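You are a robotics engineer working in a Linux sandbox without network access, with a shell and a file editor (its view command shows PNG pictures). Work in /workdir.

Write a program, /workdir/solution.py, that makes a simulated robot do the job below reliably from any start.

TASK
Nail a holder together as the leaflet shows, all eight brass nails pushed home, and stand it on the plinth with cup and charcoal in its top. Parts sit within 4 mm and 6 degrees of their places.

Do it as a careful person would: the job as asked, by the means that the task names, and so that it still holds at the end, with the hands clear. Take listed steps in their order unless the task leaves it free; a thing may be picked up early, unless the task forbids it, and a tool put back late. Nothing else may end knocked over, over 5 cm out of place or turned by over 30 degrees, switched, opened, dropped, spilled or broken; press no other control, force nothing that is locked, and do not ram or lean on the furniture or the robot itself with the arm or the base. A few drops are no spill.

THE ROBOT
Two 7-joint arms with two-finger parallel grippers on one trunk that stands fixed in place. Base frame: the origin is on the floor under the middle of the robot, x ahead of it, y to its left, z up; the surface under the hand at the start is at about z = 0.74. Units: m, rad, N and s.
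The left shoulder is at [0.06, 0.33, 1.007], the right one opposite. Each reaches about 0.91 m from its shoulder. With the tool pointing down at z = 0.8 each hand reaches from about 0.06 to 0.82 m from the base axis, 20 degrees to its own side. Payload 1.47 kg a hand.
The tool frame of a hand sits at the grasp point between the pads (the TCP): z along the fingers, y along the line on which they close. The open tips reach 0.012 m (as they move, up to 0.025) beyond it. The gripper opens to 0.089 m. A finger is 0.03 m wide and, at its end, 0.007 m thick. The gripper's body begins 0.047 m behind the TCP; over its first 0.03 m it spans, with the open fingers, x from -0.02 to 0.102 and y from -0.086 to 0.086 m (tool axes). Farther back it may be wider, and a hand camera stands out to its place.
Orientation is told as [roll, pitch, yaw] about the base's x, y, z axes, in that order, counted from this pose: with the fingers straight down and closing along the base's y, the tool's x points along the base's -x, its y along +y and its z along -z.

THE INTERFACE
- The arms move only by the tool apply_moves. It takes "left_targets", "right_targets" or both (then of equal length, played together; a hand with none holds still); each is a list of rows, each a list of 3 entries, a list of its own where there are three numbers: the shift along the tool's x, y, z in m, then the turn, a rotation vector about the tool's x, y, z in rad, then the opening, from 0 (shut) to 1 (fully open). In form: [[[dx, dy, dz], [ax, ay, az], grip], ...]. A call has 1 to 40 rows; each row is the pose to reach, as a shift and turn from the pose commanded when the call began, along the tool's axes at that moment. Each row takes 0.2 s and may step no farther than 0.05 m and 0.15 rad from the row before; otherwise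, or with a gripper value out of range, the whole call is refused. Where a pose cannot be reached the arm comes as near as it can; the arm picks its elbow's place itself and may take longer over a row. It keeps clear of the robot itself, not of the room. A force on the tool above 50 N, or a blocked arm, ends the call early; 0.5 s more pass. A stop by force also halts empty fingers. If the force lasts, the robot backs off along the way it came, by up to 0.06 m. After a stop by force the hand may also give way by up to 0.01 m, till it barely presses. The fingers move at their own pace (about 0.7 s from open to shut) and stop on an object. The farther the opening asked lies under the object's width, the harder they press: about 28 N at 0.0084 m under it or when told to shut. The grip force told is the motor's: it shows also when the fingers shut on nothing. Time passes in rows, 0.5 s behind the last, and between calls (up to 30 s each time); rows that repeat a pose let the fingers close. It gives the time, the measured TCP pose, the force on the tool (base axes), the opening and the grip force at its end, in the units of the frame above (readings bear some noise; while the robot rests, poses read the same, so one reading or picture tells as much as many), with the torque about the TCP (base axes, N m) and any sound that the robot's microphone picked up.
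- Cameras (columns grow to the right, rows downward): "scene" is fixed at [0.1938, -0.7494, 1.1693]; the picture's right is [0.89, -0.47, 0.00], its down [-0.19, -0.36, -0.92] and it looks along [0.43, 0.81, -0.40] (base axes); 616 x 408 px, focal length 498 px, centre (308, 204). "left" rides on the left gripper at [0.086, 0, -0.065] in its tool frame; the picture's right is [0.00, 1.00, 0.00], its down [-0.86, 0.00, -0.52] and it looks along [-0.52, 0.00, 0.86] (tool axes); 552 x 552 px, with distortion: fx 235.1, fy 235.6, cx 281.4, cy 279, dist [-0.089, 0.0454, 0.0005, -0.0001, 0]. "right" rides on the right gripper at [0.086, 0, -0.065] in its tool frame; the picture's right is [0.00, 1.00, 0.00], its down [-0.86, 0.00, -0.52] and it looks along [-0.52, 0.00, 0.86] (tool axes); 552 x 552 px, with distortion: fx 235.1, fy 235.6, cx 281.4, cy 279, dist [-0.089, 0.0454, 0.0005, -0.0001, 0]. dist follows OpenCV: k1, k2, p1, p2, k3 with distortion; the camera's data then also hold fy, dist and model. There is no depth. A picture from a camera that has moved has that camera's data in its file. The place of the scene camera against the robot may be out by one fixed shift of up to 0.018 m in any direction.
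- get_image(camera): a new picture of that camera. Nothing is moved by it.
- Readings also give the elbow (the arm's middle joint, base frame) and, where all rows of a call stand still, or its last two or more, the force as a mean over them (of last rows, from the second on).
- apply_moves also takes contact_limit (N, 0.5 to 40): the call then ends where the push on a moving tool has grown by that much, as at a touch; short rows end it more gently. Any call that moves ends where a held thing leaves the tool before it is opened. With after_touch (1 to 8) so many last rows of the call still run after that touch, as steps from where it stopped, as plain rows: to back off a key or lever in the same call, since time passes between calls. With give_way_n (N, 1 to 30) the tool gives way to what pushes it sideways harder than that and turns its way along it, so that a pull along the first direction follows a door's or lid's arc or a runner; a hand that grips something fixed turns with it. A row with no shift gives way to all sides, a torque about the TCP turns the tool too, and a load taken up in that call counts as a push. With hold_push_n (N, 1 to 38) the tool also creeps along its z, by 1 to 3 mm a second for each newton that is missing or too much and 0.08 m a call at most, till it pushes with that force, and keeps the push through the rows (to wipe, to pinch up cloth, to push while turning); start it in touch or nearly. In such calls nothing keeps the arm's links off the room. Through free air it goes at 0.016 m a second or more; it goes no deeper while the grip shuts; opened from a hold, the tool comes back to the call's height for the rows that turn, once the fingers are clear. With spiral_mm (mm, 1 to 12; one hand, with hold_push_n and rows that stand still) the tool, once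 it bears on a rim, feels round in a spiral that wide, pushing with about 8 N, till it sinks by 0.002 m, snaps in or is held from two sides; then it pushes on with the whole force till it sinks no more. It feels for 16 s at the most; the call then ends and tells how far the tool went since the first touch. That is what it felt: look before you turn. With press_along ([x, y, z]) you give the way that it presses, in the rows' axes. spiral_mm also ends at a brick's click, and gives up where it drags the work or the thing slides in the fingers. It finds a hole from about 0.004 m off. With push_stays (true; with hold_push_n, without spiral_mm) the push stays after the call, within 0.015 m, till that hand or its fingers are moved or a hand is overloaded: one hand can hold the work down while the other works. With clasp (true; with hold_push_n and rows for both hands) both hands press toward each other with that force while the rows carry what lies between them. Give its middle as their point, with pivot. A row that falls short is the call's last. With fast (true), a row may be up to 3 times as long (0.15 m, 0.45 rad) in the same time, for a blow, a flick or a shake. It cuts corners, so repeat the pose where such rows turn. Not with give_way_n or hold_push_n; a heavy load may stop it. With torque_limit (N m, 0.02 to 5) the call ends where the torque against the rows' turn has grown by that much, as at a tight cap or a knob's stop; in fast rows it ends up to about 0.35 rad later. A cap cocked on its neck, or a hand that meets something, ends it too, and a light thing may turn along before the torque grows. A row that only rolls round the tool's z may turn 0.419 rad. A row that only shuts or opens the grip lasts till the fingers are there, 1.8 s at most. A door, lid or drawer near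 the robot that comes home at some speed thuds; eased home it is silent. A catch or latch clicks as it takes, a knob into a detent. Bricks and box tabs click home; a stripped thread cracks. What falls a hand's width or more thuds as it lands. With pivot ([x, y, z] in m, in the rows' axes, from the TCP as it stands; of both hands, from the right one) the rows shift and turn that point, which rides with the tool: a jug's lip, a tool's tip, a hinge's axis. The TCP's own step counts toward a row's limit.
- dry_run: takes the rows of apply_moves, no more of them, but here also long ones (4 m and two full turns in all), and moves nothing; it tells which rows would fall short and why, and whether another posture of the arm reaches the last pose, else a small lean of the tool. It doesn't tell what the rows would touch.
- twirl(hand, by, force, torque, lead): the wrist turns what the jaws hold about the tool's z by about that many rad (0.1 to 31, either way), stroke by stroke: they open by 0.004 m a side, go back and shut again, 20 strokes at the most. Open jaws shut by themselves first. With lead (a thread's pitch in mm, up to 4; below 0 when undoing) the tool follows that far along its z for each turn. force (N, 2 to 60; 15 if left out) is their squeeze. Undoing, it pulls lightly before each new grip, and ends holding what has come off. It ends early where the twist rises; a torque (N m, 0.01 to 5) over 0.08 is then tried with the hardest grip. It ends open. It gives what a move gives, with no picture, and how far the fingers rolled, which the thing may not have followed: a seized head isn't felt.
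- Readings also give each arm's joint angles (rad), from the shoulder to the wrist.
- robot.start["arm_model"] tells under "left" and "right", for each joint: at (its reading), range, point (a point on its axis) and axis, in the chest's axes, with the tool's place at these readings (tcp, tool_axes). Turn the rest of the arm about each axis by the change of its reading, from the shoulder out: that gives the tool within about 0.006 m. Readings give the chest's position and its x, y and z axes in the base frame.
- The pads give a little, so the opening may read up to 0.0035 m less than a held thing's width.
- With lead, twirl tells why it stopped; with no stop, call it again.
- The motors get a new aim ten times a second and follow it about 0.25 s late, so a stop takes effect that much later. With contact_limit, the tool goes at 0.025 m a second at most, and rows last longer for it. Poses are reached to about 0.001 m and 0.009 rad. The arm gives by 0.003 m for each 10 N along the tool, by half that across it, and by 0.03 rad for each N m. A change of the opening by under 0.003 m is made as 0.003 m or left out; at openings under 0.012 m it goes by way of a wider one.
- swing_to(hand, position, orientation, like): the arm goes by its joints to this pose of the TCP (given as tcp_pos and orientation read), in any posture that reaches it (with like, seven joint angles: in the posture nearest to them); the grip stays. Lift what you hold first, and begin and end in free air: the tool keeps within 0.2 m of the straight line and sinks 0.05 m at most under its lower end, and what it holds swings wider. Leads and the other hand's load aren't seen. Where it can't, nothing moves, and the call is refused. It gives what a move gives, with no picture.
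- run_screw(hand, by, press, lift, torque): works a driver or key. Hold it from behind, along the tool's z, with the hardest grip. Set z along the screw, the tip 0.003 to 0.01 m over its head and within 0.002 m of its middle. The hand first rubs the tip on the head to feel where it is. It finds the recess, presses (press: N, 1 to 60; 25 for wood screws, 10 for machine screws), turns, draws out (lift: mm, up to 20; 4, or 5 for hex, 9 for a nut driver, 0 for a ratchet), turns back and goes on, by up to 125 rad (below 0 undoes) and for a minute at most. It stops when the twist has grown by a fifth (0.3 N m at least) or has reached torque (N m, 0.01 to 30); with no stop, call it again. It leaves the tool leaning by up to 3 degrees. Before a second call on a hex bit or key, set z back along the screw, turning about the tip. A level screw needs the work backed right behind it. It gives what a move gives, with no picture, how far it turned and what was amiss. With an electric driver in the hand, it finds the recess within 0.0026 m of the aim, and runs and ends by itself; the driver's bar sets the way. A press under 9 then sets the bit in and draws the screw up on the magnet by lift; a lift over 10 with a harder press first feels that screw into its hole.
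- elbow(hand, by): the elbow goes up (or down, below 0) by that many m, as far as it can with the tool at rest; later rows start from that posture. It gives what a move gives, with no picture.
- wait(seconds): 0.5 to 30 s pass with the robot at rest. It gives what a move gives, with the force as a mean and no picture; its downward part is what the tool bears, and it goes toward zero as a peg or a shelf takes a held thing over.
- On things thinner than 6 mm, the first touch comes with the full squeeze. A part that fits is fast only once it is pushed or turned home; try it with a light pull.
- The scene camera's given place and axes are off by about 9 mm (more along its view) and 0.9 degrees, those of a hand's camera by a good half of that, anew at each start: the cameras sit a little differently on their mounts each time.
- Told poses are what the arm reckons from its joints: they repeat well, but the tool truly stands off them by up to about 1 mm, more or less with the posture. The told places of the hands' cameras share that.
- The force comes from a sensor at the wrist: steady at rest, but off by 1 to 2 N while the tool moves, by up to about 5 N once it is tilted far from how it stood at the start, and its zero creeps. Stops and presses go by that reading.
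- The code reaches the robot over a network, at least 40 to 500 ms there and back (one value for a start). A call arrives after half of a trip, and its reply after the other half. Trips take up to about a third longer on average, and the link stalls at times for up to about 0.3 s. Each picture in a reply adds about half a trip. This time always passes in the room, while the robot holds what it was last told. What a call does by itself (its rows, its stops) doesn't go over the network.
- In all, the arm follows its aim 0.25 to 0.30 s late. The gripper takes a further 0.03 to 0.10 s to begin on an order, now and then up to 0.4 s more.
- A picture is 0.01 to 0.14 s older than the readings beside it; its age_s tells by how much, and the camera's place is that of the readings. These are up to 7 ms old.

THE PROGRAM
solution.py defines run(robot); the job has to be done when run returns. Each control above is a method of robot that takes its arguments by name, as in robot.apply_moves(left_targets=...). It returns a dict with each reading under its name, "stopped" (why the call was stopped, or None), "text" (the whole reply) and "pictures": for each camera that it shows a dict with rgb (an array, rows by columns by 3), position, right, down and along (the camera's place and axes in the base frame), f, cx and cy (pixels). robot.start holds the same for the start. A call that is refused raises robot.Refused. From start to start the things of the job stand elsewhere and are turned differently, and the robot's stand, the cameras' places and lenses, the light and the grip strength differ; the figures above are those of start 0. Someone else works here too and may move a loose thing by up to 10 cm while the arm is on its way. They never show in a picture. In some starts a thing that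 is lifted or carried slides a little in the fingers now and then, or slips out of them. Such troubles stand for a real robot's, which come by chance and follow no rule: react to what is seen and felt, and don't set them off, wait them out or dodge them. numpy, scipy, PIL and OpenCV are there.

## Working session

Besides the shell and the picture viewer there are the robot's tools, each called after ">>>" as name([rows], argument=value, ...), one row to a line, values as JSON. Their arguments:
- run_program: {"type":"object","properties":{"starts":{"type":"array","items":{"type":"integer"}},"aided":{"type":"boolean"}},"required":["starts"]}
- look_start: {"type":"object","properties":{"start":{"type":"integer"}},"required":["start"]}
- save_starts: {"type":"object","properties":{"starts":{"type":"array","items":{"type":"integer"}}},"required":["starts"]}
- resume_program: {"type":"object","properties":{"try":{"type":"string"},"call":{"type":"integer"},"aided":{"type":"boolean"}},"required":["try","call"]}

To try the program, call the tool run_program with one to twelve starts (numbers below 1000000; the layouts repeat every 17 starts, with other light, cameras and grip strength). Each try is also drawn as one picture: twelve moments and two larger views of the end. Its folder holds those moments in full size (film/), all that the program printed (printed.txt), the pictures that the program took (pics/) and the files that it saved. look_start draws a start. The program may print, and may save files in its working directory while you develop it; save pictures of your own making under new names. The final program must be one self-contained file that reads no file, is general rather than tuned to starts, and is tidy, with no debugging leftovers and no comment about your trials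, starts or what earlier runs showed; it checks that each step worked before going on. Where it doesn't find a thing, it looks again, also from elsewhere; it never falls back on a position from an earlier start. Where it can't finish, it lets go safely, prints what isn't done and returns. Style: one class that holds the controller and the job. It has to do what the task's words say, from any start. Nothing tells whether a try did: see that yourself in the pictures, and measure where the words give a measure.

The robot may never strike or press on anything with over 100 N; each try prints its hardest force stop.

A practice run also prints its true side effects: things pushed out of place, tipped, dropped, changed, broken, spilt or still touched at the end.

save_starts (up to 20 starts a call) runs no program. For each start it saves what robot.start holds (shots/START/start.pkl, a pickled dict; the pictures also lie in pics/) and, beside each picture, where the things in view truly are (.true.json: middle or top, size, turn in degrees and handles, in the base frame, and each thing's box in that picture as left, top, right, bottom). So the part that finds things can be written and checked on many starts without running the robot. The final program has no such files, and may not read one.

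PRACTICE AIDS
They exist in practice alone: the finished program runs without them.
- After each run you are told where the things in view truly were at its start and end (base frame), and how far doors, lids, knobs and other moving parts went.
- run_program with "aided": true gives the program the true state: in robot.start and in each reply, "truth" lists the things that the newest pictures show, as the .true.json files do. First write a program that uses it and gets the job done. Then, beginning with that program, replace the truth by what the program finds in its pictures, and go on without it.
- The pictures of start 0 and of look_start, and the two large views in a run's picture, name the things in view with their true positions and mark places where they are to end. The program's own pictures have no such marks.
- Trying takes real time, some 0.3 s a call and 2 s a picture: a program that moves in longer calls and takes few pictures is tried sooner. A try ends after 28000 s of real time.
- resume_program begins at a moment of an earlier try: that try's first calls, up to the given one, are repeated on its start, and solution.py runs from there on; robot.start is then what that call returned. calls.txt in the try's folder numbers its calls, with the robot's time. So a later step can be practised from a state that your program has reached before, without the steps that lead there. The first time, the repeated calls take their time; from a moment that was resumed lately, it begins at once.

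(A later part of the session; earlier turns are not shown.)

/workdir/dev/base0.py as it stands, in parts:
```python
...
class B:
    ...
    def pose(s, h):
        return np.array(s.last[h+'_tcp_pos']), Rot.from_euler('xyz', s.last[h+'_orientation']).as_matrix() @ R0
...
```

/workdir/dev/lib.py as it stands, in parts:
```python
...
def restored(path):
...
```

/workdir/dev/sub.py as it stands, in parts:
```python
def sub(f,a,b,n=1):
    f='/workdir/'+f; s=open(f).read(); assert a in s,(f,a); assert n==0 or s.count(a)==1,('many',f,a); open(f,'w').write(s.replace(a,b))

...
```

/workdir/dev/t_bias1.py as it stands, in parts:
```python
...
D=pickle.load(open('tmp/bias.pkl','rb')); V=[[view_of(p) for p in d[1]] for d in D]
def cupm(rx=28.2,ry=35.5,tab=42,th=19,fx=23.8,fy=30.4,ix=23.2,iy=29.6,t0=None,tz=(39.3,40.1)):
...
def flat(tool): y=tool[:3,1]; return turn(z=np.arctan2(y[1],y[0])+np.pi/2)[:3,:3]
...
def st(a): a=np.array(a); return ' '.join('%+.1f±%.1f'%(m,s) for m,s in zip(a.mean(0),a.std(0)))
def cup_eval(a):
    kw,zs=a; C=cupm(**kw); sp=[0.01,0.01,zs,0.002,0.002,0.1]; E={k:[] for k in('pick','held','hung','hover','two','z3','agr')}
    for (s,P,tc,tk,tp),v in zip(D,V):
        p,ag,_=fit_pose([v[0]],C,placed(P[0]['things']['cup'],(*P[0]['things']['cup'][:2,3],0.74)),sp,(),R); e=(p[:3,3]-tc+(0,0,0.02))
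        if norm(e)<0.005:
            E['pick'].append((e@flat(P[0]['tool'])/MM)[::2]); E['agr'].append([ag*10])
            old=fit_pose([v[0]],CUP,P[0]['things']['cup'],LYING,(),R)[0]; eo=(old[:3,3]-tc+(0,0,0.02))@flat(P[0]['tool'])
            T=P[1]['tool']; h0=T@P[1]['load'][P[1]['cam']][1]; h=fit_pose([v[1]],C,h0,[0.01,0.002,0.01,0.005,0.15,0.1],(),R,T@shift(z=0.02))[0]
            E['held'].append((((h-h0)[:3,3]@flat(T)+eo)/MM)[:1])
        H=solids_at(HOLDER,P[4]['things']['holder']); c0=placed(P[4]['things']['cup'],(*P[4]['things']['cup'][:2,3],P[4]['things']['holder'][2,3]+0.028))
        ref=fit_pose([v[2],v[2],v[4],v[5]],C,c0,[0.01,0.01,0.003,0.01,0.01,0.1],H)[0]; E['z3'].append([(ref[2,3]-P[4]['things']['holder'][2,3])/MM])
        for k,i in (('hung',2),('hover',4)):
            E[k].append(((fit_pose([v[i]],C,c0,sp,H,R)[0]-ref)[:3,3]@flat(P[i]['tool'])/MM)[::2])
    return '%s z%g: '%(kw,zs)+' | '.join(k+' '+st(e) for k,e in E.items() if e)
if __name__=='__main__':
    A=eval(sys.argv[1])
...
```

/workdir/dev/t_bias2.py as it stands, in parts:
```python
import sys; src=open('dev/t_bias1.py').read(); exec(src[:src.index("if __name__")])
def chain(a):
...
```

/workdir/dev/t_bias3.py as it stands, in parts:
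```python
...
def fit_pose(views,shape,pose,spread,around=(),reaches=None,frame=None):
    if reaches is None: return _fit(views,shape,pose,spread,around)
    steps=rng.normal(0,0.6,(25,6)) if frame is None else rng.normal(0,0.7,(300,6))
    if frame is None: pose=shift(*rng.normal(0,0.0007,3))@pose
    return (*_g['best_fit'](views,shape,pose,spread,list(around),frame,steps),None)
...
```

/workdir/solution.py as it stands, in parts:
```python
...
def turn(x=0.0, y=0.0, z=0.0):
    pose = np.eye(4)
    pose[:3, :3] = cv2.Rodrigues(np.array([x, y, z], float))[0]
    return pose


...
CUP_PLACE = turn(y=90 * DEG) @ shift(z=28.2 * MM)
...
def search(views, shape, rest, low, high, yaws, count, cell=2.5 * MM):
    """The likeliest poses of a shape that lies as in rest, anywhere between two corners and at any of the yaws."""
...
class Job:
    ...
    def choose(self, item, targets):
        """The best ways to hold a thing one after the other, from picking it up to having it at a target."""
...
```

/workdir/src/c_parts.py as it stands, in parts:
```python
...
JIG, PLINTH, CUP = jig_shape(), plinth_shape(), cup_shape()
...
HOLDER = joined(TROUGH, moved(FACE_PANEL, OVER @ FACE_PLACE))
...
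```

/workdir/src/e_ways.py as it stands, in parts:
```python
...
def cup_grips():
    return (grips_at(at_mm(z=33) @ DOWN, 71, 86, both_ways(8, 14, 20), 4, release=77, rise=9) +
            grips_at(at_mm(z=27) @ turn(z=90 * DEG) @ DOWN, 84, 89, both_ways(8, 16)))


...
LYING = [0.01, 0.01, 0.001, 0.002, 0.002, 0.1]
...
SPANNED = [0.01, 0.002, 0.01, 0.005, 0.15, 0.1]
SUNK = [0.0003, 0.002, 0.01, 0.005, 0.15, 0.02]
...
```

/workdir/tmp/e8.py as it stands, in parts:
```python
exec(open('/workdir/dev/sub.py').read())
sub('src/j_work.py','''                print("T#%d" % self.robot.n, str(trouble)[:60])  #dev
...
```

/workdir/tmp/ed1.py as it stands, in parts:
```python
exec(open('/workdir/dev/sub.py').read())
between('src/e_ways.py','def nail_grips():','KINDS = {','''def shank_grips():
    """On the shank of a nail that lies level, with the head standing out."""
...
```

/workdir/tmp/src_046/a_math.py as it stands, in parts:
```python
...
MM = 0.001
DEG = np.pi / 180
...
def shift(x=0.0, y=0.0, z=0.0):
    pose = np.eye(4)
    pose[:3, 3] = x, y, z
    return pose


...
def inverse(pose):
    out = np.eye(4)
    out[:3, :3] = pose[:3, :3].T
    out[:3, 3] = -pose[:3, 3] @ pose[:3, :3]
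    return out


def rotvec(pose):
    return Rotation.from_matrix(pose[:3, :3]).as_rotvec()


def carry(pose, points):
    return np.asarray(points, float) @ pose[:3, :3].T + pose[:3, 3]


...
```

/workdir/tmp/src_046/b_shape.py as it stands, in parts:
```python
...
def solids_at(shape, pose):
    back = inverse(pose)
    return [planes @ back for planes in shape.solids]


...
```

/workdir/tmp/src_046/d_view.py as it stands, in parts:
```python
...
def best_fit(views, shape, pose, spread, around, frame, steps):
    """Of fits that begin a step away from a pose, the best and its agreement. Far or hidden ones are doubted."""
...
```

View /workdir/tmp/m.png

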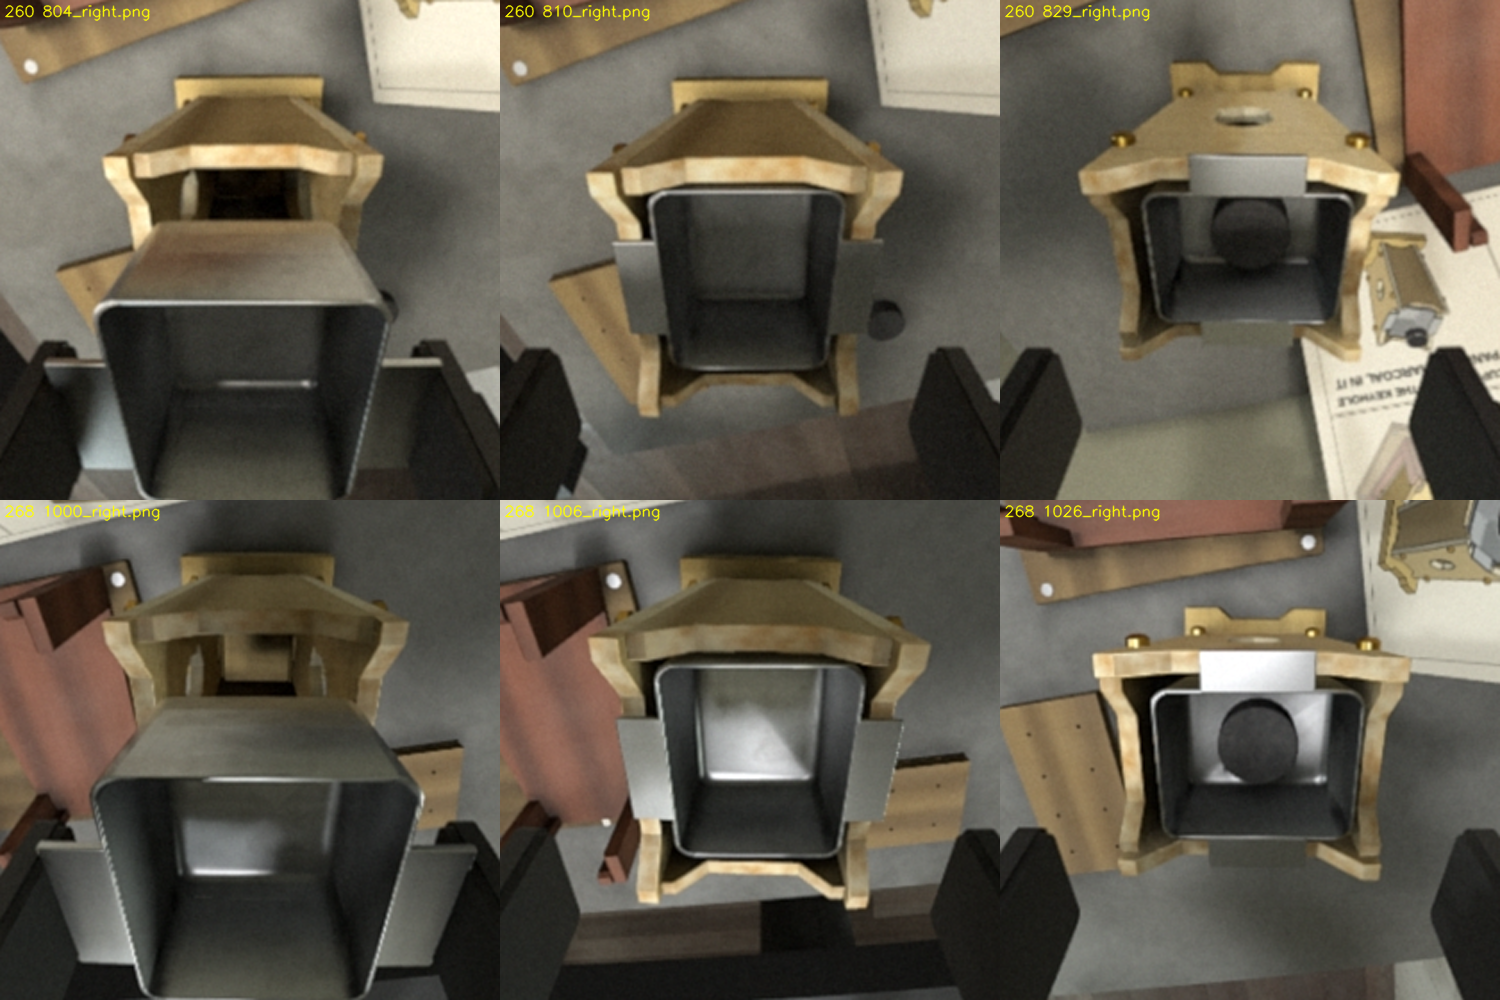

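```bash
cd /workdir; cat > dev/t_bias5.py <<'EOF'
import sys; src=open('dev/t_bias1.py').read(); exec(src[:src.index("def cup_eval")])
OLD=cupm()
def one(i):
    s,P,tc,tk,tp=D[i]; v=V[i]; rng=np.random.default_rng(s); o={}
    bf=lambda vs,sh,p,sp,ar=[],fr=None: best_fit(vs,sh,p,sp,list(ar),fr,rng.normal(0,0.6,(25,6)) if fr is None else rng.normal(0,0.7,(300,6)))
    F=flat(P[1]['tool']); T=P[1]['tool']; fr=T@shift(z=0.02)
    h0=T@P[1]['load'][P[1]['cam']][1]
    ho,ago=bf([v[1]],OLD,h0,SUNK,[],fr)
    p0=P[0]['things']['cup']; d=(bf([v[0]],CUP,p0,LYING)[0]-bf([v[0]],OLD,p0,LYING)[0])[:3,3]@flat(P[0]['tool'])
    h1=shift(*F@(d*(1,0,1)))@h0
    hn,agn=bf([v[1]],CUP,h1,SUNK,[],fr); hs,ags=bf([v[1]],CUP,h1,SPANNED,[],fr)
    top=lambda p:carry(p,[0,0,0.04])
    c=P[4]['things']['cup']; H=P[4]['things']['holder']
    Hp=fit_pose([v[4],v[5]],HOLDER,H,LYING,solids_at(CUP,c)+solids_at(PLINTH,P[1]['things']['plinth']))[0]
    cp=fit_pose([v[4],v[5]],CUP,c,[0.01,0.01,0.003,0.01,0.01,0.1],solids_at(HOLDER,Hp),R)[0]
    o['result']=(top(cp)-carry(Hp,[0.068,0,0]))@F/MM
    for k,h in (('old',ho),('new',hn),('span',hs)):
        o[k+' top']=(top(h)-top(h0))@F/MM; o[k+' tilt']=(rotvec(h@inverse(h0))@F/DEG)[1:2]
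    o['pred new']=o['result']-(o['new top']-o['old top']); o['pred span']=o['result']-(o['span top']-o['old top']); o['pred none']=o['result']+o['old top']-d/MM
    o['agr']=np.array([ago,agn,ags])*10
    return s,round(P[1]['width']/MM),o
if __name__=='__main__':
    with Pool(2) as pool: Q=[r for r in pool.map(one,range(len(D))) if r[1]>77]
    for k in Q[-1][2]: print('  ',k,st([r[2][k] for r in Q]))
    print(np.array([[r[2][k][0] for r in Q] for k in('result','old tilt','pred new')]).round(1))
EOF
timeout 570 python3 dev/t_bias5.py
```

```text
   result +1.1±0.8 -0.1±0.9 +1.4±1.5
   old top -0.4±0.5 -0.0±0.2 +0.1±1.1
   old tilt -0.1±1.1
   new top +0.7±0.7 -0.0±0.2 +0.8±1.1
   new tilt -0.3±1.0
   span top +0.8±0.8 -0.0±0.3 +0.9±1.2
   span tilt -0.3±1.0
   pred new +0.0±1.0 -0.0±0.9 +0.7±1.7
   pred span -0.1±1.0 -0.0±0.9 +0.6±1.7
   pred none -0.1±1.0 -0.1±0.9 +0.7±1.9
   agr +7.5±0.3 +7.4±0.3 +7.5±0.3
[[ 0.4  1.3  0.   1.2  0.7  1.3  1.6  1.9  0.4  1.3  1.5  0.1  1.   1.8  1.1  1.8  2.   2.5  1.7  2.3 -0.6  1.   0.7 -0.2 -0.1  2.3  0.4  1.   1.6  0.4  1.5  2.2  1.4  1.3  0.5  2.7  1.2  0.3  0.1
   0.2]
 [ 0.4 -0.5  0.3 -0.3 -0.3  1.3 -0.5  1.  -0.8 -0.6 -5.5 -0.   0.4  1.3 -0.7  1.1 -0.1 -0.2  0.5 -0.6  1.  -0.5  0.6 -0.1 -0.3 -0.2 -0.3 -0.6  0.5 -0.5  1.4 -0.3  0.7 -0.6  0.3  0.9 -0.4 -0.3 -0.2
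  -0.2]
 [-0.7 -0.2 -2.   0.3 -0.   0.4  0.8  0.7 -0.4  1.3  0.5 -0.7 -0.   0.  -0.6 -1.   1.   2.4  0.6  1.6 -0.3 -0.3 -0.3 -0.9 -1.   1.4 -0.4  0.3  0.3 -1.1 -2.7  1.7 -0.2  0.4 -0.4  0.7  0.6 -1.  -0.7
   1.7]]
```

```bash
cd /workdir; python3 dev/build.py final; awk 'length>120' solution.py | wc -l; grep -nE "#dev|self\.log|self\.save|truth|pickle|open\(|_tb" solution.py | head; diff solution.py tmp/final_046.py; cp solution.py tmp/final_049.py; rm -rf tmp/src_049; cp -r src tmp/src_049; python3 -c "import solution"
```

```text
built 2428
unused: []
unknown attrs: []
0
410c410
<     return union(ring(rim(27.85, 35.15, 40), 1), ring(foot, -1), ring(rim(23.2, 29.6, 0.8), 1),
---
>     return union(ring(top, 1), ring(foot, -1), ring(rim(23.2, 29.6, 0.8), 1),
412c412
<                  *[box((s * 27.85, s * 42), (-19, 19), (39.3, 40.1)) for s in (-1, 1)])
---
>                  *[box((s * 28.2, s * 42), (-19, 19), (39.3, 40.1)) for s in (-1, 1)])
434c434
< CHARCOAL = slab(circle(16.35, 16), -7.8, 7.8, [circle(16.35, 16)])
---
> CHARCOAL = slab(circle(16.7, 16), -8, 8, [circle(16.7, 16)])
455,456c455,456
< CUP_PLACE = turn(y=90 * DEG) @ shift(z=28.2 * MM)
< CHARCOAL_PLACE, CHARCOAL_ROOM = shift(z=12 * MM), box((-23, 23), (-29, 29), (-8, 8))
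---
> CUP_PLACE = turn(y=90 * DEG) @ shift(z=(66 - 39.3) * MM)
> CHARCOAL_PLACE, CHARCOAL_ROOM = shift(z=12.5 * MM), box((-23, 23), (-29, 29), (-8, 8))
1158c1158
<                         grips_at(at_mm(z=3) @ DOWN, 33, 44, both_ways(8, 14, 19), release=34.4, rise=3),
---
>                         grips_at(at_mm(z=1) @ DOWN, 33, 44, both_ways(8, 14, 19), release=34.4, rise=5),
```

```bash
cd /workdir; python3 - <<'EOF'
exec(open('/workdir/dev/sub.py').read())
sub('src/e_ways.py','release=77, rise=9)','release=77, rise=7.5)')
EOF
cat > dev/t_cup2.py <<'EOF'
exec(open('dev/lib.py').read())
import re
for r in sorted(glob.glob('runs/04[13]_*'),key=lambda r:int(r.split('start')[1])%17):
    n=[l for l in open(r+'/log.txt') if 'STEP hang the cup' in l]
    if not n or int(r[-3:])%17 not in (12,2,11,4): continue
    L=open(r+'/log.txt').read(); old=re.search(r'fetch cup (.*)',L)[1]
    S=restored(r+'/state%04d.pkl'%int(n[0].split()[0][1:])); item=S.things['cup']; base=S.things['holder']; S.variety=0
    T=[(0,base.pose@p) for p in (CUP_PLACE,CUP_PLACE@turn(z=np.pi))]
    G=item.kind.all_grips; gi=lambda g:[i for i,x in enumerate(G) if x is g][0]
    C=S.choose(item,T)
    print(r[-3:],int(r[-3:])%17,old,'->',C and [(w.hand,round(float(w.cost),1),gi(w.grip)) for w in C])
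EOF
timeout 500 python3 dev/t_cup2.py; python3 dev/build.py final; cp solution.py tmp/final_049.py; rm -rf tmp/src_049; cp -r src tmp/src_049
```

```text
274 2 right 0.0 g14 right 0.4 g14 -> [('right', 0.0, 14), ('right', 0.5, 14)]
257 2 right 0.0 g14 right 0.4 g14 -> [('right', 0.0, 14), ('right', 0.5, 14)]
242 4 right 0.0 g14 right 0.5 g14 -> [('right', 0.0, 14), ('right', 0.5, 14)]
259 4 right 0.0 g14 right 0.4 g14 -> [('right', 0.0, 14), ('right', 0.5, 14)]
249 11 right 0.4 g18 right 1.0 g18 -> [('right', 0.4, 18), ('right', 1.0, 18)]
284 12 right 4.8 g7 right 5.5 g7 -> [('right', 4.8, 7), ('right', 5.5, 7)]
267 12 right 4.8 g8 right 5.6 g8 -> [('right', 4.8, 8), ('right', 5.6, 8)]
built 2428
unused: []
unknown attrs: []
```

>>> run_program(starts=[272,273,291,275,293,277,279,282,283,318,286,271])

```text
start 272: the program ran to its end; ended at 1229 s after 650 calls; force stops 0; side effects: none; picture: runs/049_start272/film.png
truly, at the start (base frame, m): small plinth middle [0.582, -0.112, 0.76], turned -143.0 degrees; drilled side panel middle [0.465, 0.355, 0.78], turned -90.0 degrees; drilled side panel middle [0.417, 0.355, 0.78], turned -90.0 degrees; drilled keyhole panel middle [0.603, 0.369, 0.764], turned 173.0 degrees; drilled keyhole panel middle [0.618, 0.493, 0.764], turned 173.0 degrees; tin cup middle [0.433, -0.009, 0.76], turned 56.0 degrees; charcoal tablet middle [0.487, -0.308, 0.748], turned 15.0 degrees; brass dome nail middle [0.419, -0.34, 0.744], turned 139.0 degrees; brass dome nail middle [0.396, 0.097, 0.744], turned -157.0 degrees; brass dome nail middle [0.427, 0.167, 0.744], turned 12.0 degrees; nail block middle [0.462, -0.17, 0.746], turned -90.0 degrees; slotted block middle [0.441, 0.355, 0.754], turned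 -90.0 degrees; panel rest middle [0.61, 0.429, 0.75], turned -97.0 degrees; leaflet middle [0.79, 0.081, 0.873], turned -90.0 degrees
truly, at the end (base frame, m): small plinth middle [0.582, -0.112, 0.76], turned -143.0 degrees; drilled side panel middle [0.604, -0.142, 0.835], turned 127.0 degrees; drilled side panel middle [0.559, -0.083, 0.835], turned -53.0 degrees; drilled keyhole panel middle [0.556, -0.132, 0.836], turned 37.0 degrees; drilled keyhole panel middle [0.607, -0.093, 0.836], turned -143.0 degrees; tin cup middle [0.582, -0.113, 0.884], turned 37.0 degrees; charcoal tablet middle [0.583, -0.113, 0.876], turned -79.0 degrees; brass dome nail middle [0.58, -0.165, 0.885], turned -52.0 degrees; brass dome nail middle [0.53, -0.099, 0.885], turned -53.0 degrees; brass dome nail middle [0.54, -0.102, 0.785], turned -54.0 degrees; brass dome nail middle [0.58, -0.155, 0.785], turned 128.0 degrees; slotted block middle [0.441, 0.355, 0.754], turned -90.0 degrees; nail block middle [0.462, -0.17, 0.746], turned -90.0 degrees; panel rest middle [0.61, 0.429, 0.75], turned -97.0 degrees; leaflet middle [0.79, 0.081, 0.873], turned -90.0 degrees
truly, parts that move: light switch turns from -8 (shut) to 8 (open) degrees: 8 at the start, 8 to 8 on the way, 8 at the end
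The holder is nailed together and stands on the plinth with cup and charcoal.

start 273: the program ran to its end; ended at 1680 s after 887 calls; force stops 0; side effects: none; picture: runs/049_start273/film.png
truly, at the start (base frame, m): small plinth middle [0.607, -0.075, 0.76], turned -90.0 degrees; drilled side panel middle [0.441, 0.482, 0.78], turned -88.0 degrees; drilled side panel middle [0.393, 0.481, 0.78], turned -88.0 degrees; drilled keyhole panel middle [0.702, 0.436, 0.764], turned -152.0 degrees; drilled keyhole panel middle [0.642, 0.546, 0.764], turned -152.0 degrees; tin cup middle [0.574, -0.222, 0.76], turned 88.0 degrees; charcoal tablet middle [0.461, -0.274, 0.748], turned -50.0 degrees; brass dome nail middle [0.4, 0.079, 0.744], turned -108.0 degrees; brass dome nail middle [0.522, -0.311, 0.744], turned 138.0 degrees; brass dome nail middle [0.389, -0.226, 0.744], turned -62.0 degrees; brass dome nail middle [0.393, 0.031, 0.744], turned -4.0 degrees; brass dome nail middle [0.468, 0.051, 0.744], turned -33.0 degrees; nail block middle [0.462, -0.12, 0.746], turned -90.0 degrees; leaflet middle [0.798, 0.123, 0.873], turned -91.0 degrees; slotted block middle [0.417, 0.481, 0.754], turned -88.0 degrees
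truly, at the end (base frame, m): small plinth middle [0.606, -0.075, 0.76], turned -90.0 degrees; drilled side panel middle [0.569, -0.077, 0.835], turned 0.0 degrees; drilled side panel middle [0.644, -0.076, 0.835], turned -180.0 degrees; drilled keyhole panel middle [0.606, -0.044, 0.836], turned -90.0 degrees; drilled keyhole panel middle [0.606, -0.109, 0.836], turned 90.0 degrees; tin cup middle [0.607, -0.076, 0.884], turned 91.0 degrees; charcoal tablet middle [0.609, -0.077, 0.876], turned -10.0 degrees; brass dome nail middle [0.573, -0.05, 0.785], turned -180.0 degrees; brass dome nail middle [0.648, -0.044, 0.885], turned -165.0 degrees; brass dome nail middle [0.565, -0.044, 0.885], turned 10.0 degrees; brass dome nail middle [0.64, -0.05, 0.785], turned 11.0 degrees; slotted block middle [0.417, 0.481, 0.754], turned -88.0 degrees; nail block middle [0.462, -0.12, 0.746], turned -90.0 degrees; panel rest middle [0.673, 0.489, 0.75], turned -62.0 degrees; leaflet middle [0.798, 0.123, 0.873], turned -91.0 degrees
Setback: the nail 2 slipped out of the right hand.
Setback: the cup isn't where it was.
Setback: the holder doesn't come to rest where it should.
Setback: the holder doesn't come to rest where it should.
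Setback: the charcoal slipped out of the right hand.
The holder is nailed together and stands on the plinth with cup and charcoal.

start 291: the program ran to its end; ended at 1717 s after 803 calls; force stops 0; side effects: none; picture: runs/049_start291/film.png
truly, at the start (base frame, m): small plinth middle [0.564, -0.067, 0.76], turned -80.0 degrees; drilled side panel middle [0.412, 0.458, 0.78], turned -72.0 degrees; drilled side panel middle [0.366, 0.443, 0.78], turned -72.0 degrees; drilled keyhole panel middle [0.55, 0.413, 0.764], turned 180.0 degrees; drilled keyhole panel middle [0.55, 0.538, 0.764], turned 180.0 degrees; tin cup middle [0.633, -0.209, 0.76], turned 63.0 degrees; charcoal tablet middle [0.546, -0.2, 0.748], turned -102.0 degrees; brass dome nail middle [0.521, -0.263, 0.744], turned 100.0 degrees; brass dome nail middle [0.423, -0.254, 0.744], turned 9.0 degrees; brass dome nail middle [0.384, 0.086, 0.744], turned 111.0 degrees; brass dome nail middle [0.609, 0.011, 0.744], turned -12.0 degrees; brass dome nail middle [0.476, -0.147, 0.744], turned -92.0 degrees; brass dome nail middle [0.555, -0.15, 0.744], turned 74.0 degrees; brass dome nail middle [0.345, 0.03, 0.744], turned 135.0 degrees; nail block middle [0.412, -0.12, 0.746], turned -90.0 degrees; slotted block middle [0.389, 0.451, 0.754], turned -72.0 degrees
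truly, at the end (base frame, m): small plinth middle [0.564, -0.067, 0.76], turned -80.0 degrees; drilled side panel middle [0.601, -0.062, 0.835], turned -170.0 degrees; drilled side panel middle [0.528, -0.074, 0.835], turned 9.0 degrees; drilled keyhole panel middle [0.57, -0.099, 0.836], turned 99.0 degrees; drilled keyhole panel middle [0.559, -0.036, 0.836], turned -81.0 degrees; tin cup middle [0.565, -0.068, 0.884], turned 99.0 degrees; charcoal tablet middle [0.566, -0.067, 0.876], turned -175.0 degrees; brass dome nail middle [0.602, -0.088, 0.785], turned 10.0 degrees; brass dome nail middle [0.529, -0.107, 0.885], turned -172.0 degrees; brass dome nail middle [0.536, -0.099, 0.785], turned 8.0 degrees; brass dome nail middle [0.611, -0.093, 0.885], turned 10.0 degrees; slotted block middle [0.389, 0.45, 0.754], turned -73.0 degrees; nail block middle [0.412, -0.12, 0.746], turned -90.0 degrees; panel rest middle [0.55, 0.473, 0.75], turned -90.0 degrees; short slat middle [0.402, 0.81, 0.753], turned 0.0 degrees; brass thumb nut middle [0.53, 0.8, 0.747], turned -90.0 degrees
truly, parts that move: light switch turns from -8 (shut) to 8 (open) degrees: 8 at the start, 8 to 8 on the way, 8 at the end
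Setback: the nail 2 slipped out of the right hand.
The holder is nailed together and stands on the plinth with cup and charcoal.

start 275: the program ran to its end; ended at 1879 s after 821 calls; force stops 0; side effects: none; picture: runs/049_start275/film.png
truly, at the start (base frame, m): small plinth middle [0.663, -0.139, 0.76], turned 70.0 degrees; drilled side panel middle [0.515, 0.335, 0.78], turned -74.0 degrees; drilled side panel middle [0.469, 0.322, 0.78], turned -74.0 degrees; drilled keyhole panel middle [0.642, 0.291, 0.764], turned 179.0 degrees; drilled keyhole panel middle [0.644, 0.416, 0.764], turned 179.0 degrees; tin cup middle [0.669, -0.343, 0.76], turned 102.0 degrees; charcoal tablet middle [0.576, -0.337, 0.748], turned 176.0 degrees; brass dome nail middle [0.433, -0.318, 0.744], turned -173.0 degrees; brass dome nail middle [0.457, -0.171, 0.744], turned 82.0 degrees; nail block middle [0.512, -0.22, 0.746], turned -90.0 degrees; slotted block middle [0.492, 0.329, 0.754], turned -74.0 degrees
truly, at the end (base frame, m): small plinth middle [0.663, -0.139, 0.76], turned 70.0 degrees; drilled side panel middle [0.698, -0.152, 0.835], turned 160.0 degrees; drilled side panel middle [0.628, -0.127, 0.835], turned -20.0 degrees; drilled keyhole panel middle [0.652, -0.17, 0.836], turned 70.0 degrees; drilled keyhole panel middle [0.674, -0.109, 0.836], turned -110.0 degrees; tin cup middle [0.663, -0.14, 0.884], turned 70.0 degrees; charcoal tablet middle [0.664, -0.141, 0.876], turned 113.0 degrees; brass dome nail middle [0.686, -0.176, 0.785], turned -72.0 degrees; brass dome nail middle [0.613, -0.156, 0.885], turned 157.0 degrees; brass dome nail middle [0.691, -0.184, 0.885], turned 150.0 degrees; brass dome nail middle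 [0.623, -0.153, 0.785], turned 157.0 degrees; slotted block middle [0.492, 0.329, 0.754], turned -74.0 degrees; panel rest middle [0.643, 0.351, 0.75], turned -91.0 degrees; nail block middle [0.512, -0.22, 0.746], turned -90.0 degrees; leaflet middle [0.843, 0.084, 0.873], turned -91.0 degrees
Setback: the nail 5 isn't where it was.
Setback: the nail 4 slipped out of the right hand.
The holder is nailed together and stands on the plinth with cup and charcoal.

start 293: the program ran to its end; ended at 1475 s after 732 calls; force stops 0; side effects: none; picture: runs/049_start293/film.png
truly, at the start (base frame, m): small plinth middle [0.305, 0.037, 0.76], turned -8.0 degrees; drilled side panel middle [0.359, 0.286, 0.78], turned -99.0 degrees; drilled side panel middle [0.312, 0.294, 0.78], turned -99.0 degrees; drilled keyhole panel middle [0.498, 0.289, 0.764], turned 179.0 degrees; drilled keyhole panel middle [0.5, 0.414, 0.764], turned 179.0 degrees; tin cup middle [0.602, -0.26, 0.76], turned -100.0 degrees; charcoal tablet middle [0.302, -0.4, 0.748], turned -149.0 degrees; brass dome nail middle [0.527, -0.173, 0.744], turned -132.0 degrees; brass dome nail middle [0.291, -0.293, 0.744], turned -16.0 degrees; brass dome nail middle [0.533, -0.225, 0.744], turned 133.0 degrees; brass dome nail middle [0.47, -0.223, 0.744], turned 168.0 degrees; brass dome nail middle [0.441, -0.168, 0.744], turned -63.0 degrees; brass dome nail middle [0.441, -0.268, 0.744], turned 112.0 degrees; brass dome nail middle [0.668, -0.354, 0.744], turned 66.0 degrees; leaflet middle [0.699, 0.044, 0.873], turned -89.0 degrees; slotted block middle [0.335, 0.29, 0.754], turned -99.0 degrees
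truly, at the end (base frame, m): small plinth middle [0.305, 0.037, 0.76], turned -8.0 degrees; drilled side panel middle [0.311, 0.075, 0.835], turned -98.0 degrees; drilled side panel middle [0.3, 0.0, 0.835], turned 82.0 degrees; drilled keyhole panel middle [0.337, 0.033, 0.836], turned 172.0 degrees; drilled keyhole panel middle [0.273, 0.042, 0.836], turned -8.0 degrees; tin cup middle [0.306, 0.038, 0.884], turned -8.0 degrees; charcoal tablet middle [0.308, 0.037, 0.876], turned -142.0 degrees; brass dome nail middle [0.332, -0.008, 0.885], turned -20.0 degrees; brass dome nail middle [0.336, 0.067, 0.785], turned 81.0 degrees; brass dome nail middle [0.327, 0.001, 0.785], turned 79.0 degrees; brass dome nail middle [0.344, 0.075, 0.885], turned 71.0 degrees; nail block middle [0.362, -0.27, 0.746], turned -90.0 degrees; slotted block middle [0.335, 0.29, 0.754], turned -100.0 degrees; panel rest middle [0.499, 0.349, 0.75], turned -91.0 degrees; leaflet middle [0.699, 0.044, 0.873], turned -89.0 degrees; brass thumb nut middle [0.48, 0.65, 0.747], turned -90.0 degrees
Setback: the nail 1 isn't where it was.
Setback: the nail 5 slipped out of the right hand.
The holder is nailed together and stands on the plinth with cup and charcoal.

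start 277: the program ran to its end; ended at 1383 s after 712 calls; force stops 0; side effects: none; picture: runs/049_start277/film.png
truly, at the start (base frame, m): small plinth middle [0.504, -0.115, 0.76], turned 163.0 degrees; drilled side panel middle [0.352, 0.428, 0.78], turned -81.0 degrees; drilled side panel middle [0.304, 0.421, 0.78], turned -81.0 degrees; drilled keyhole panel middle [0.474, 0.342, 0.764], turned 180.0 degrees; drilled keyhole panel middle [0.475, 0.467, 0.764], turned 180.0 degrees; tin cup middle [0.49, -0.268, 0.76], turned -102.0 degrees; charcoal tablet middle [0.566, -0.285, 0.748], turned 1.0 degrees; brass dome nail middle [0.336, -0.018, 0.744], turned 91.0 degrees; brass dome nail middle [0.281, 0.126, 0.744], turned -56.0 degrees; brass dome nail middle [0.29, -0.113, 0.744], turned 168.0 degrees; brass dome nail middle [0.288, 0.015, 0.744], turned -150.0 degrees; brass dome nail middle [0.337, -0.072, 0.744], turned 64.0 degrees; brass dome nail middle [0.355, -0.322, 0.744], turned 171.0 degrees; brass dome nail middle [0.622, -0.195, 0.744], turned -156.0 degrees; brass dome nail middle [0.381, -0.107, 0.744], turned 59.0 degrees; leaflet middle [0.694, 0.096, 0.873], turned -92.0 degrees
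truly, at the end (base frame, m): small plinth middle [0.504, -0.115, 0.76], turned 163.0 degrees; drilled side panel middle [0.493, -0.15, 0.835], turned 74.0 degrees; drilled side panel middle [0.515, -0.078, 0.835], turned -107.0 degrees; drilled keyhole panel middle [0.473, -0.105, 0.836], turned -16.0 degrees; drilled keyhole panel middle [0.535, -0.123, 0.836], turned 164.0 degrees; tin cup middle [0.505, -0.114, 0.884], turned -17.0 degrees; charcoal tablet middle [0.506, -0.113, 0.876], turned 104.0 degrees; brass dome nail middle [0.524, -0.163, 0.885], turned 72.0 degrees; brass dome nail middle [0.461, -0.144, 0.885], turned 74.0 degrees; brass dome nail middle [0.488, -0.074, 0.785], turned -107.0 degrees; brass dome nail middle [0.469, -0.139, 0.785], turned -107.0 degrees; brass dome nail middle [0.485, -0.065, 0.885], turned -110.0 degrees; panel rest middle [0.475, 0.402, 0.75], turned -90.0 degrees; slotted block middle [0.328, 0.424, 0.754], turned -81.0 degrees; nail block middle [0.361, -0.239, 0.746], turned -90.0 degrees; leaflet middle [0.694, 0.096, 0.873], turned -92.0 degrees
The holder is nailed together and stands on the plinth with cup and charcoal.

start 279: the program ran to its end; ended at 1720 s after 826 calls; force stops 0; side effects: none; picture: runs/049_start279/film.png
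truly, at the start (base frame, m): small plinth middle [0.554, -0.366, 0.76], turned 125.0 degrees; drilled side panel middle [0.335, 0.212, 0.78], turned -90.0 degrees; drilled side panel middle [0.287, 0.211, 0.78], turned -90.0 degrees; drilled keyhole panel middle [0.531, 0.297, 0.764], turned -179.0 degrees; drilled keyhole panel middle [0.529, 0.422, 0.764], turned -179.0 degrees; tin cup middle [0.31, -0.447, 0.76], turned -51.0 degrees; charcoal tablet middle [0.305, -0.149, 0.748], turned -34.0 degrees; brass dome nail middle [0.333, -0.028, 0.744], turned 120.0 degrees; brass dome nail middle [0.444, -0.348, 0.744], turned -159.0 degrees; brass dome nail middle [0.434, -0.407, 0.744], turned 148.0 degrees; brass dome nail middle [0.282, -0.205, 0.744], turned 149.0 degrees; brass dome nail middle [0.459, -0.247, 0.744], turned 76.0 degrees; brass dome nail middle [0.346, 0.036, 0.744], turned -70.0 degrees; brass dome nail middle [0.504, -0.27, 0.744], turned 52.0 degrees; nail block middle [0.362, -0.27, 0.746], turned -90.0 degrees; leaflet middle [0.697, -0.001, 0.873], turned -90.0 degrees
truly, at the end (base frame, m): small plinth middle [0.554, -0.366, 0.76], turned 125.0 degrees; drilled side panel middle [0.585, -0.343, 0.835], turned -145.0 degrees; drilled side panel middle [0.523, -0.387, 0.835], turned 36.0 degrees; drilled keyhole panel middle [0.573, -0.391, 0.836], turned 125.0 degrees; drilled keyhole panel middle [0.535, -0.339, 0.836], turned -55.0 degrees; tin cup middle [0.555, -0.364, 0.884], turned -55.0 degrees; charcoal tablet middle [0.555, -0.364, 0.876], turned -152.0 degrees; brass dome nail middle [0.511, -0.363, 0.785], turned -144.0 degrees; brass dome nail middle [0.608, -0.367, 0.885], turned -146.0 degrees; brass dome nail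 middle [0.542, -0.406, 0.785], turned 37.0 degrees; brass dome nail middle [0.539, -0.416, 0.885], turned -133.0 degrees; brass dome nail middle [0.566, -0.324, 0.785], turned -145.0 degrees; brass dome nail middle [0.597, -0.367, 0.785], turned 34.0 degrees; panel rest middle [0.53, 0.357, 0.75], turned -89.0 degrees; slotted block middle [0.31, 0.212, 0.754], turned -90.0 degrees; nail block middle [0.362, -0.27, 0.746], turned -90.0 degrees
truly, parts that move: light switch turns from -8 (shut) to 8 (open) degrees: 8 at the start, 8 to 8 on the way, 8 at the end
Setback: the nail 4 slipped out of the right hand.
Setback: the fallen nail 9 slipped out of the right hand.
Setback: the fallen nail 10 slipped out of the right hand.
Setback: the holder has turned so that the hand has no room.
Setback: the holder has turned so that the hand has no room.
The holder is nailed together and stands on the plinth with cup and charcoal.

start 282: the program ran to its end; ended at 1220 s after 695 calls; force stops 0; side effects: none; picture: runs/049_start282/film.png
truly, at the start (base frame, m): small plinth middle [0.576, -0.227, 0.76], turned -96.0 degrees; drilled side panel middle [0.47, 0.322, 0.78], turned -98.0 degrees; drilled side panel middle [0.423, 0.328, 0.78], turned -98.0 degrees; drilled keyhole panel middle [0.628, 0.295, 0.764], turned -169.0 degrees; drilled keyhole panel middle [0.603, 0.417, 0.764], turned -169.0 degrees; tin cup middle [0.566, -0.368, 0.76], turned -112.0 degrees; charcoal tablet middle [0.413, -0.065, 0.748], turned 28.0 degrees; brass dome nail middle [0.555, -0.468, 0.744], turned -173.0 degrees; brass dome nail middle [0.641, -0.38, 0.744], turned -63.0 degrees; brass dome nail middle [0.683, -0.445, 0.744], turned 176.0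 degrees; brass dome nail middle [0.673, -0.289, 0.744], turned -168.0 degrees; brass dome nail middle [0.42, -0.01, 0.744], turned 172.0 degrees; nail block middle [0.462, -0.27, 0.746], turned -90.0 degrees; slotted block middle [0.447, 0.325, 0.754], turned -98.0 degrees; leaflet middle [0.796, -0.01, 0.873], turned -90.0 degrees; panel rest middle [0.616, 0.353, 0.75], turned -79.0 degrees
truly, at the end (base frame, m): small plinth middle [0.576, -0.227, 0.76], turned -96.0 degrees; drilled side panel middle [0.613, -0.233, 0.835], turned 172.0 degrees; drilled side panel middle [0.54, -0.223, 0.835], turned -7.0 degrees; drilled keyhole panel middle [0.572, -0.26, 0.836], turned 82.0 degrees; drilled keyhole panel middle [0.581, -0.196, 0.836], turned -98.0 degrees; tin cup middle [0.576, -0.228, 0.884], turned -98.0 degrees; charcoal tablet middle [0.576, -0.228, 0.876], turned -18.0 degrees; brass dome nail middle [0.54, -0.19, 0.885], turned 173.0 degrees; brass dome nail middle [0.606, -0.258, 0.785], turned -9.0 degrees; brass dome nail middle [0.531, -0.255, 0.885], turned -100.0 degrees; slotted block middle [0.446, 0.325, 0.754], turned -98.0 degrees; nail block middle [0.462, -0.27, 0.746], turned -90.0 degrees; panel rest middle [0.616, 0.353, 0.75], turned -79.0 degrees; short slat middle [0.452, 0.66, 0.753], turned 0.0 degrees; brass thumb nut middle [0.58, 0.65, 0.747], turned -90.0 degrees
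The holder is nailed together and stands on the plinth with cup and charcoal.

start 283: the program ran to its end; ended at 1518 s after 716 calls; force stops 0; side effects: none; picture: runs/049_start283/film.png
truly, at the start (base frame, m): small plinth middle [0.622, -0.12, 0.76], turned -68.0 degrees; drilled side panel middle [0.455, 0.367, 0.78], turned -74.0 degrees; drilled side panel middle [0.409, 0.354, 0.78], turned -74.0 degrees; drilled keyhole panel middle [0.661, 0.369, 0.764], turned 177.0 degrees; drilled keyhole panel middle [0.667, 0.493, 0.764], turned 177.0 degrees; tin cup middle [0.764, -0.303, 0.76], turned -80.0 degrees; charcoal tablet middle [0.551, -0.221, 0.748], turned -46.0 degrees; brass dome nail middle [0.508, -0.304, 0.744], turned -155.0 degrees; brass dome nail middle [0.437, -0.298, 0.744], turned -67.0 degrees; brass dome nail middle [0.451, -0.05, 0.744], turned 160.0 degrees; brass dome nail middle [0.621, -0.334, 0.744], turned -76.0 degrees; brass dome nail middle [0.513, -0.042, 0.744], turned 134.0 degrees; brass dome nail middle [0.394, -0.017, 0.744], turned 137.0 degrees; brass dome nail middle [0.394, -0.055, 0.744], turned -99.0 degrees; nail block middle [0.462, -0.17, 0.746], turned -90.0 degrees; slotted block middle [0.432, 0.361, 0.754], turned -74.0 degrees
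truly, at the end (base frame, m): small plinth middle [0.622, -0.12, 0.76], turned -68.0 degrees; drilled side panel middle [0.657, -0.106, 0.835], turned -159.0 degrees; drilled side panel middle [0.588, -0.134, 0.836], turned 22.0 degrees; drilled keyhole panel middle [0.634, -0.15, 0.836], turned 112.0 degrees; drilled keyhole panel middle [0.61, -0.091, 0.836], turned -68.0 degrees; tin cup middle [0.622, -0.121, 0.884], turned -68.0 degrees; charcoal tablet middle [0.622, -0.12, 0.876], turned -116.0 degrees; brass dome nail middle [0.673, -0.135, 0.885], turned 22.0 degrees; brass dome nail middle [0.601, -0.157, 0.786], turned 23.0 degrees; brass dome nail middle [0.596, -0.166, 0.885], turned -141.0 degrees; brass dome nail middle [0.663, -0.133, 0.785], turned 23.0 degrees; slotted block middle [0.432, 0.361, 0.754], turned -74.0 degrees; nail block middle [0.462, -0.17, 0.746], turned -90.0 degrees; panel rest middle [0.664, 0.428, 0.75], turned -93.0 degrees; leaflet middle [0.796, 0.09, 0.873], turned -90.0 degrees
Setback: the nail 2 slipped out of the right hand.
The holder is nailed together and stands on the plinth with cup and charcoal.

start 318: the program ran to its end; ended at 1850 s after 950 calls; force stops 0; side effects: none; picture: runs/049_start318/film.png
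truly, at the start (base frame, m): small plinth middle [0.742, -0.065, 0.76], turned 16.0 degrees; drilled side panel middle [0.61, 0.378, 0.78], turned -105.0 degrees; drilled side panel middle [0.564, 0.391, 0.78], turned -105.0 degrees; drilled keyhole panel middle [0.744, 0.429, 0.764], turned -172.0 degrees; drilled keyhole panel middle [0.727, 0.553, 0.764], turned -172.0 degrees; tin cup middle [0.9, -0.221, 0.76], turned 8.0 degrees; charcoal tablet middle [0.757, -0.245, 0.748], turned -87.0 degrees; brass dome nail middle [0.617, 0.206, 0.744], turned 39.0 degrees; brass dome nail middle [0.549, -0.018, 0.744], turned 116.0 degrees; brass dome nail middle [0.6, 0.051, 0.744], turned 69.0 degrees; brass dome nail middle [0.644, -0.006, 0.744], turned 154.0 degrees; brass dome nail middle [0.583, 0.135, 0.744], turned 27.0 degrees; brass dome nail middle [0.643, -0.239, 0.744], turned 26.0 degrees; brass dome nail middle [0.56, 0.082, 0.744], turned 174.0 degrees; slotted block middle [0.587, 0.384, 0.754], turned -105.0 degrees; nail block middle [0.612, -0.12, 0.746], turned -90.0 degrees
truly, at the end (base frame, m): small plinth middle [0.742, -0.065, 0.76], turned 16.0 degrees; drilled side panel middle [0.752, -0.101, 0.835], turned 106.0 degrees; drilled side panel middle [0.73, -0.029, 0.835], turned -73.0 degrees; drilled keyhole panel middle [0.71, -0.074, 0.836], turned 16.0 degrees; drilled keyhole panel middle [0.772, -0.056, 0.836], turned -164.0 degrees; tin cup middle [0.741, -0.065, 0.884], turned -163.0 degrees; charcoal tablet middle [0.74, -0.065, 0.876], turned -87.0 degrees; brass dome nail middle [0.698, -0.035, 0.885], turned 161.0 degrees; brass dome nail middle [0.721, -0.114, 0.885], turned -63.0 degrees; brass dome nail middle [0.725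, -0.104, 0.785], turned -75.0 degrees; brass dome nail middle [0.706, -0.041, 0.785], turned 105.0 degrees; slotted block middle [0.587, 0.384, 0.754], turned -105.0 degrees; nail block middle [0.612, -0.12, 0.746], turned -90.0 degrees; panel rest middle [0.736, 0.488, 0.75], turned -82.0 degrees
Setback: the nail 2 isn't to be seen in the left hand.
Setback: the right hand met something.
Setback: the nail 2 isn't to be seen in the left hand.
The holder is nailed together and stands on the plinth with cup and charcoal.

start 286: the program ran to its end; ended at 1906 s after 910 calls; force stops 1, the hardest at 50 N; side effects: none; picture: runs/049_start286/film.png
truly, at the start (base frame, m): small plinth middle [0.647, -0.223, 0.76], turned -89.0 degrees; drilled side panel middle [0.527, 0.351, 0.78], turned -91.0 degrees; drilled side panel middle [0.479, 0.351, 0.78], turned -91.0 degrees; drilled keyhole panel middle [0.681, 0.275, 0.764], turned 179.0 degrees; drilled keyhole panel middle [0.684, 0.4, 0.764], turned 179.0 degrees; tin cup middle [0.651, -0.368, 0.76], turned 107.0 degrees; charcoal tablet middle [0.807, -0.391, 0.748], turned 48.0 degrees; brass dome nail middle [0.457, -0.122, 0.744], turned -79.0 degrees; brass dome nail middle [0.429, -0.405, 0.744], turned -147.0 degrees; brass dome nail middle [0.514, -0.384, 0.744], turned 12.0 degrees; brass dome nail middle [0.485, -0.05, 0.744], turned 88.0 degrees; brass dome nail middle [0.431, -0.074, 0.744], turned 157.0 degrees; nail block middle [0.512, -0.27, 0.746], turned -90.0 degrees; slotted block middle [0.503, 0.351, 0.754], turned -91.0 degrees; panel rest middle [0.682, 0.335, 0.75], turned -91.0 degrees; leaflet middle [0.846, -0.01, 0.873], turned -90.0 degrees
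truly, at the end (base frame, m): small plinth middle [0.648, -0.223, 0.76], turned -89.0 degrees; drilled side panel middle [0.686, -0.224, 0.836], turned 173.0 degrees; drilled side panel middle [0.612, -0.224, 0.835], turned 7.0 degrees; drilled keyhole panel middle [0.649, -0.256, 0.836], turned 90.0 degrees; drilled keyhole panel middle [0.649, -0.192, 0.836], turned -90.0 degrees; tin cup middle [0.649, -0.225, 0.884], turned 90.0 degrees; charcoal tablet middle [0.649, -0.226, 0.876], turned 144.0 degrees; brass dome nail middle [0.69, -0.192, 0.886], turned 179.0 degrees; brass dome nail middle [0.608, -0.257, 0.885], turned 168.0 degrees; brass dome nail middle [0.608, -0.192, 0.885], turned -1.0 degrees; slotted block middle [0.503, 0.351, 0.754], turned -91.0 degrees; nail block middle [0.512, -0.27, 0.746], turned -90.0 degrees; panel rest middle [0.682, 0.335, 0.75], turned -91.0 degrees; leaflet middle [0.846, -0.01, 0.873], turned -90.0 degrees
Setback: the trough slipped out of the left hand.
Setback: the nail 6 slipped out of the left hand.
Setback: a nail leans too much in the fingers.
The holder is nailed together and stands on the plinth with cup and charcoal.

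start 271: the program ran to its end; ended at 1561 s after 812 calls; force stops 1, the hardest at 69 N; side effects: none; picture: runs/049_start271/film.png
truly, at the start (base frame, m): small plinth middle [0.571, -0.371, 0.76], turned 79.0 degrees; drilled side panel middle [0.51, 0.314, 0.78], turned -79.0 degrees; drilled side panel middle [0.463, 0.305, 0.78], turned -79.0 degrees; drilled keyhole panel middle [0.709, 0.321, 0.764], turned -180.0 degrees; drilled keyhole panel middle [0.708, 0.446, 0.764], turned -180.0 degrees; tin cup middle [0.757, -0.342, 0.76], turned -25.0 degrees; charcoal tablet middle [0.465, -0.074, 0.748], turned -33.0 degrees; brass dome nail middle [0.48, 0.189, 0.744], turned -100.0 degrees; brass dome nail middle [0.474, 0.013, 0.744], turned 59.0 degrees; brass dome nail middle [0.426, -0.125, 0.744], turned 163.0 degrees; brass dome nail middle [0.433, -0.274, 0.744], turned -73.0 degrees; nail block middle [0.512, -0.22, 0.746], turned -90.0 degrees; slotted block middle [0.487, 0.31, 0.754], turned -79.0 degrees
truly, at the end (base frame, m): small plinth middle [0.571, -0.372, 0.76], turned 80.0 degrees; drilled side panel middle [0.608, -0.379, 0.835], turned 170.0 degrees; drilled side panel middle [0.535, -0.366, 0.835], turned -10.0 degrees; drilled keyhole panel middle [0.566, -0.404, 0.836], turned 80.0 degrees; drilled keyhole panel middle [0.577, -0.341, 0.836], turned -100.0 degrees; tin cup middle [0.572, -0.373, 0.884], turned -100.0 degrees; charcoal tablet middle [0.572, -0.373, 0.876], turned -124.0 degrees; brass dome nail middle [0.525, -0.398, 0.885], turned -11.0 degrees; brass dome nail middle [0.609, -0.352, 0.785], turned 168.0 degrees; brass dome nail middle [0.599, -0.404, 0.785], turned 170.0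 degrees; brass dome nail middle [0.606, -0.412, 0.885], turned -10.0 degrees; brass dome nail middle [0.534, -0.393, 0.785], turned -10.0 degrees; brass dome nail middle [0.536, -0.333, 0.885], turned 168.0 degrees; brass dome nail middle [0.543, -0.341, 0.785], turned 173.0 degrees; brass dome nail middle [0.618, -0.348, 0.885], turned -11.0 degrees; slotted block middle [0.486, 0.309, 0.754], turned -79.0 degrees
Setback: the right hand missed the nail 4.
Setback: the fallen nail 9 slipped out of the right hand.
The holder is nailed together and stands on the plinth with cup and charcoal.
```

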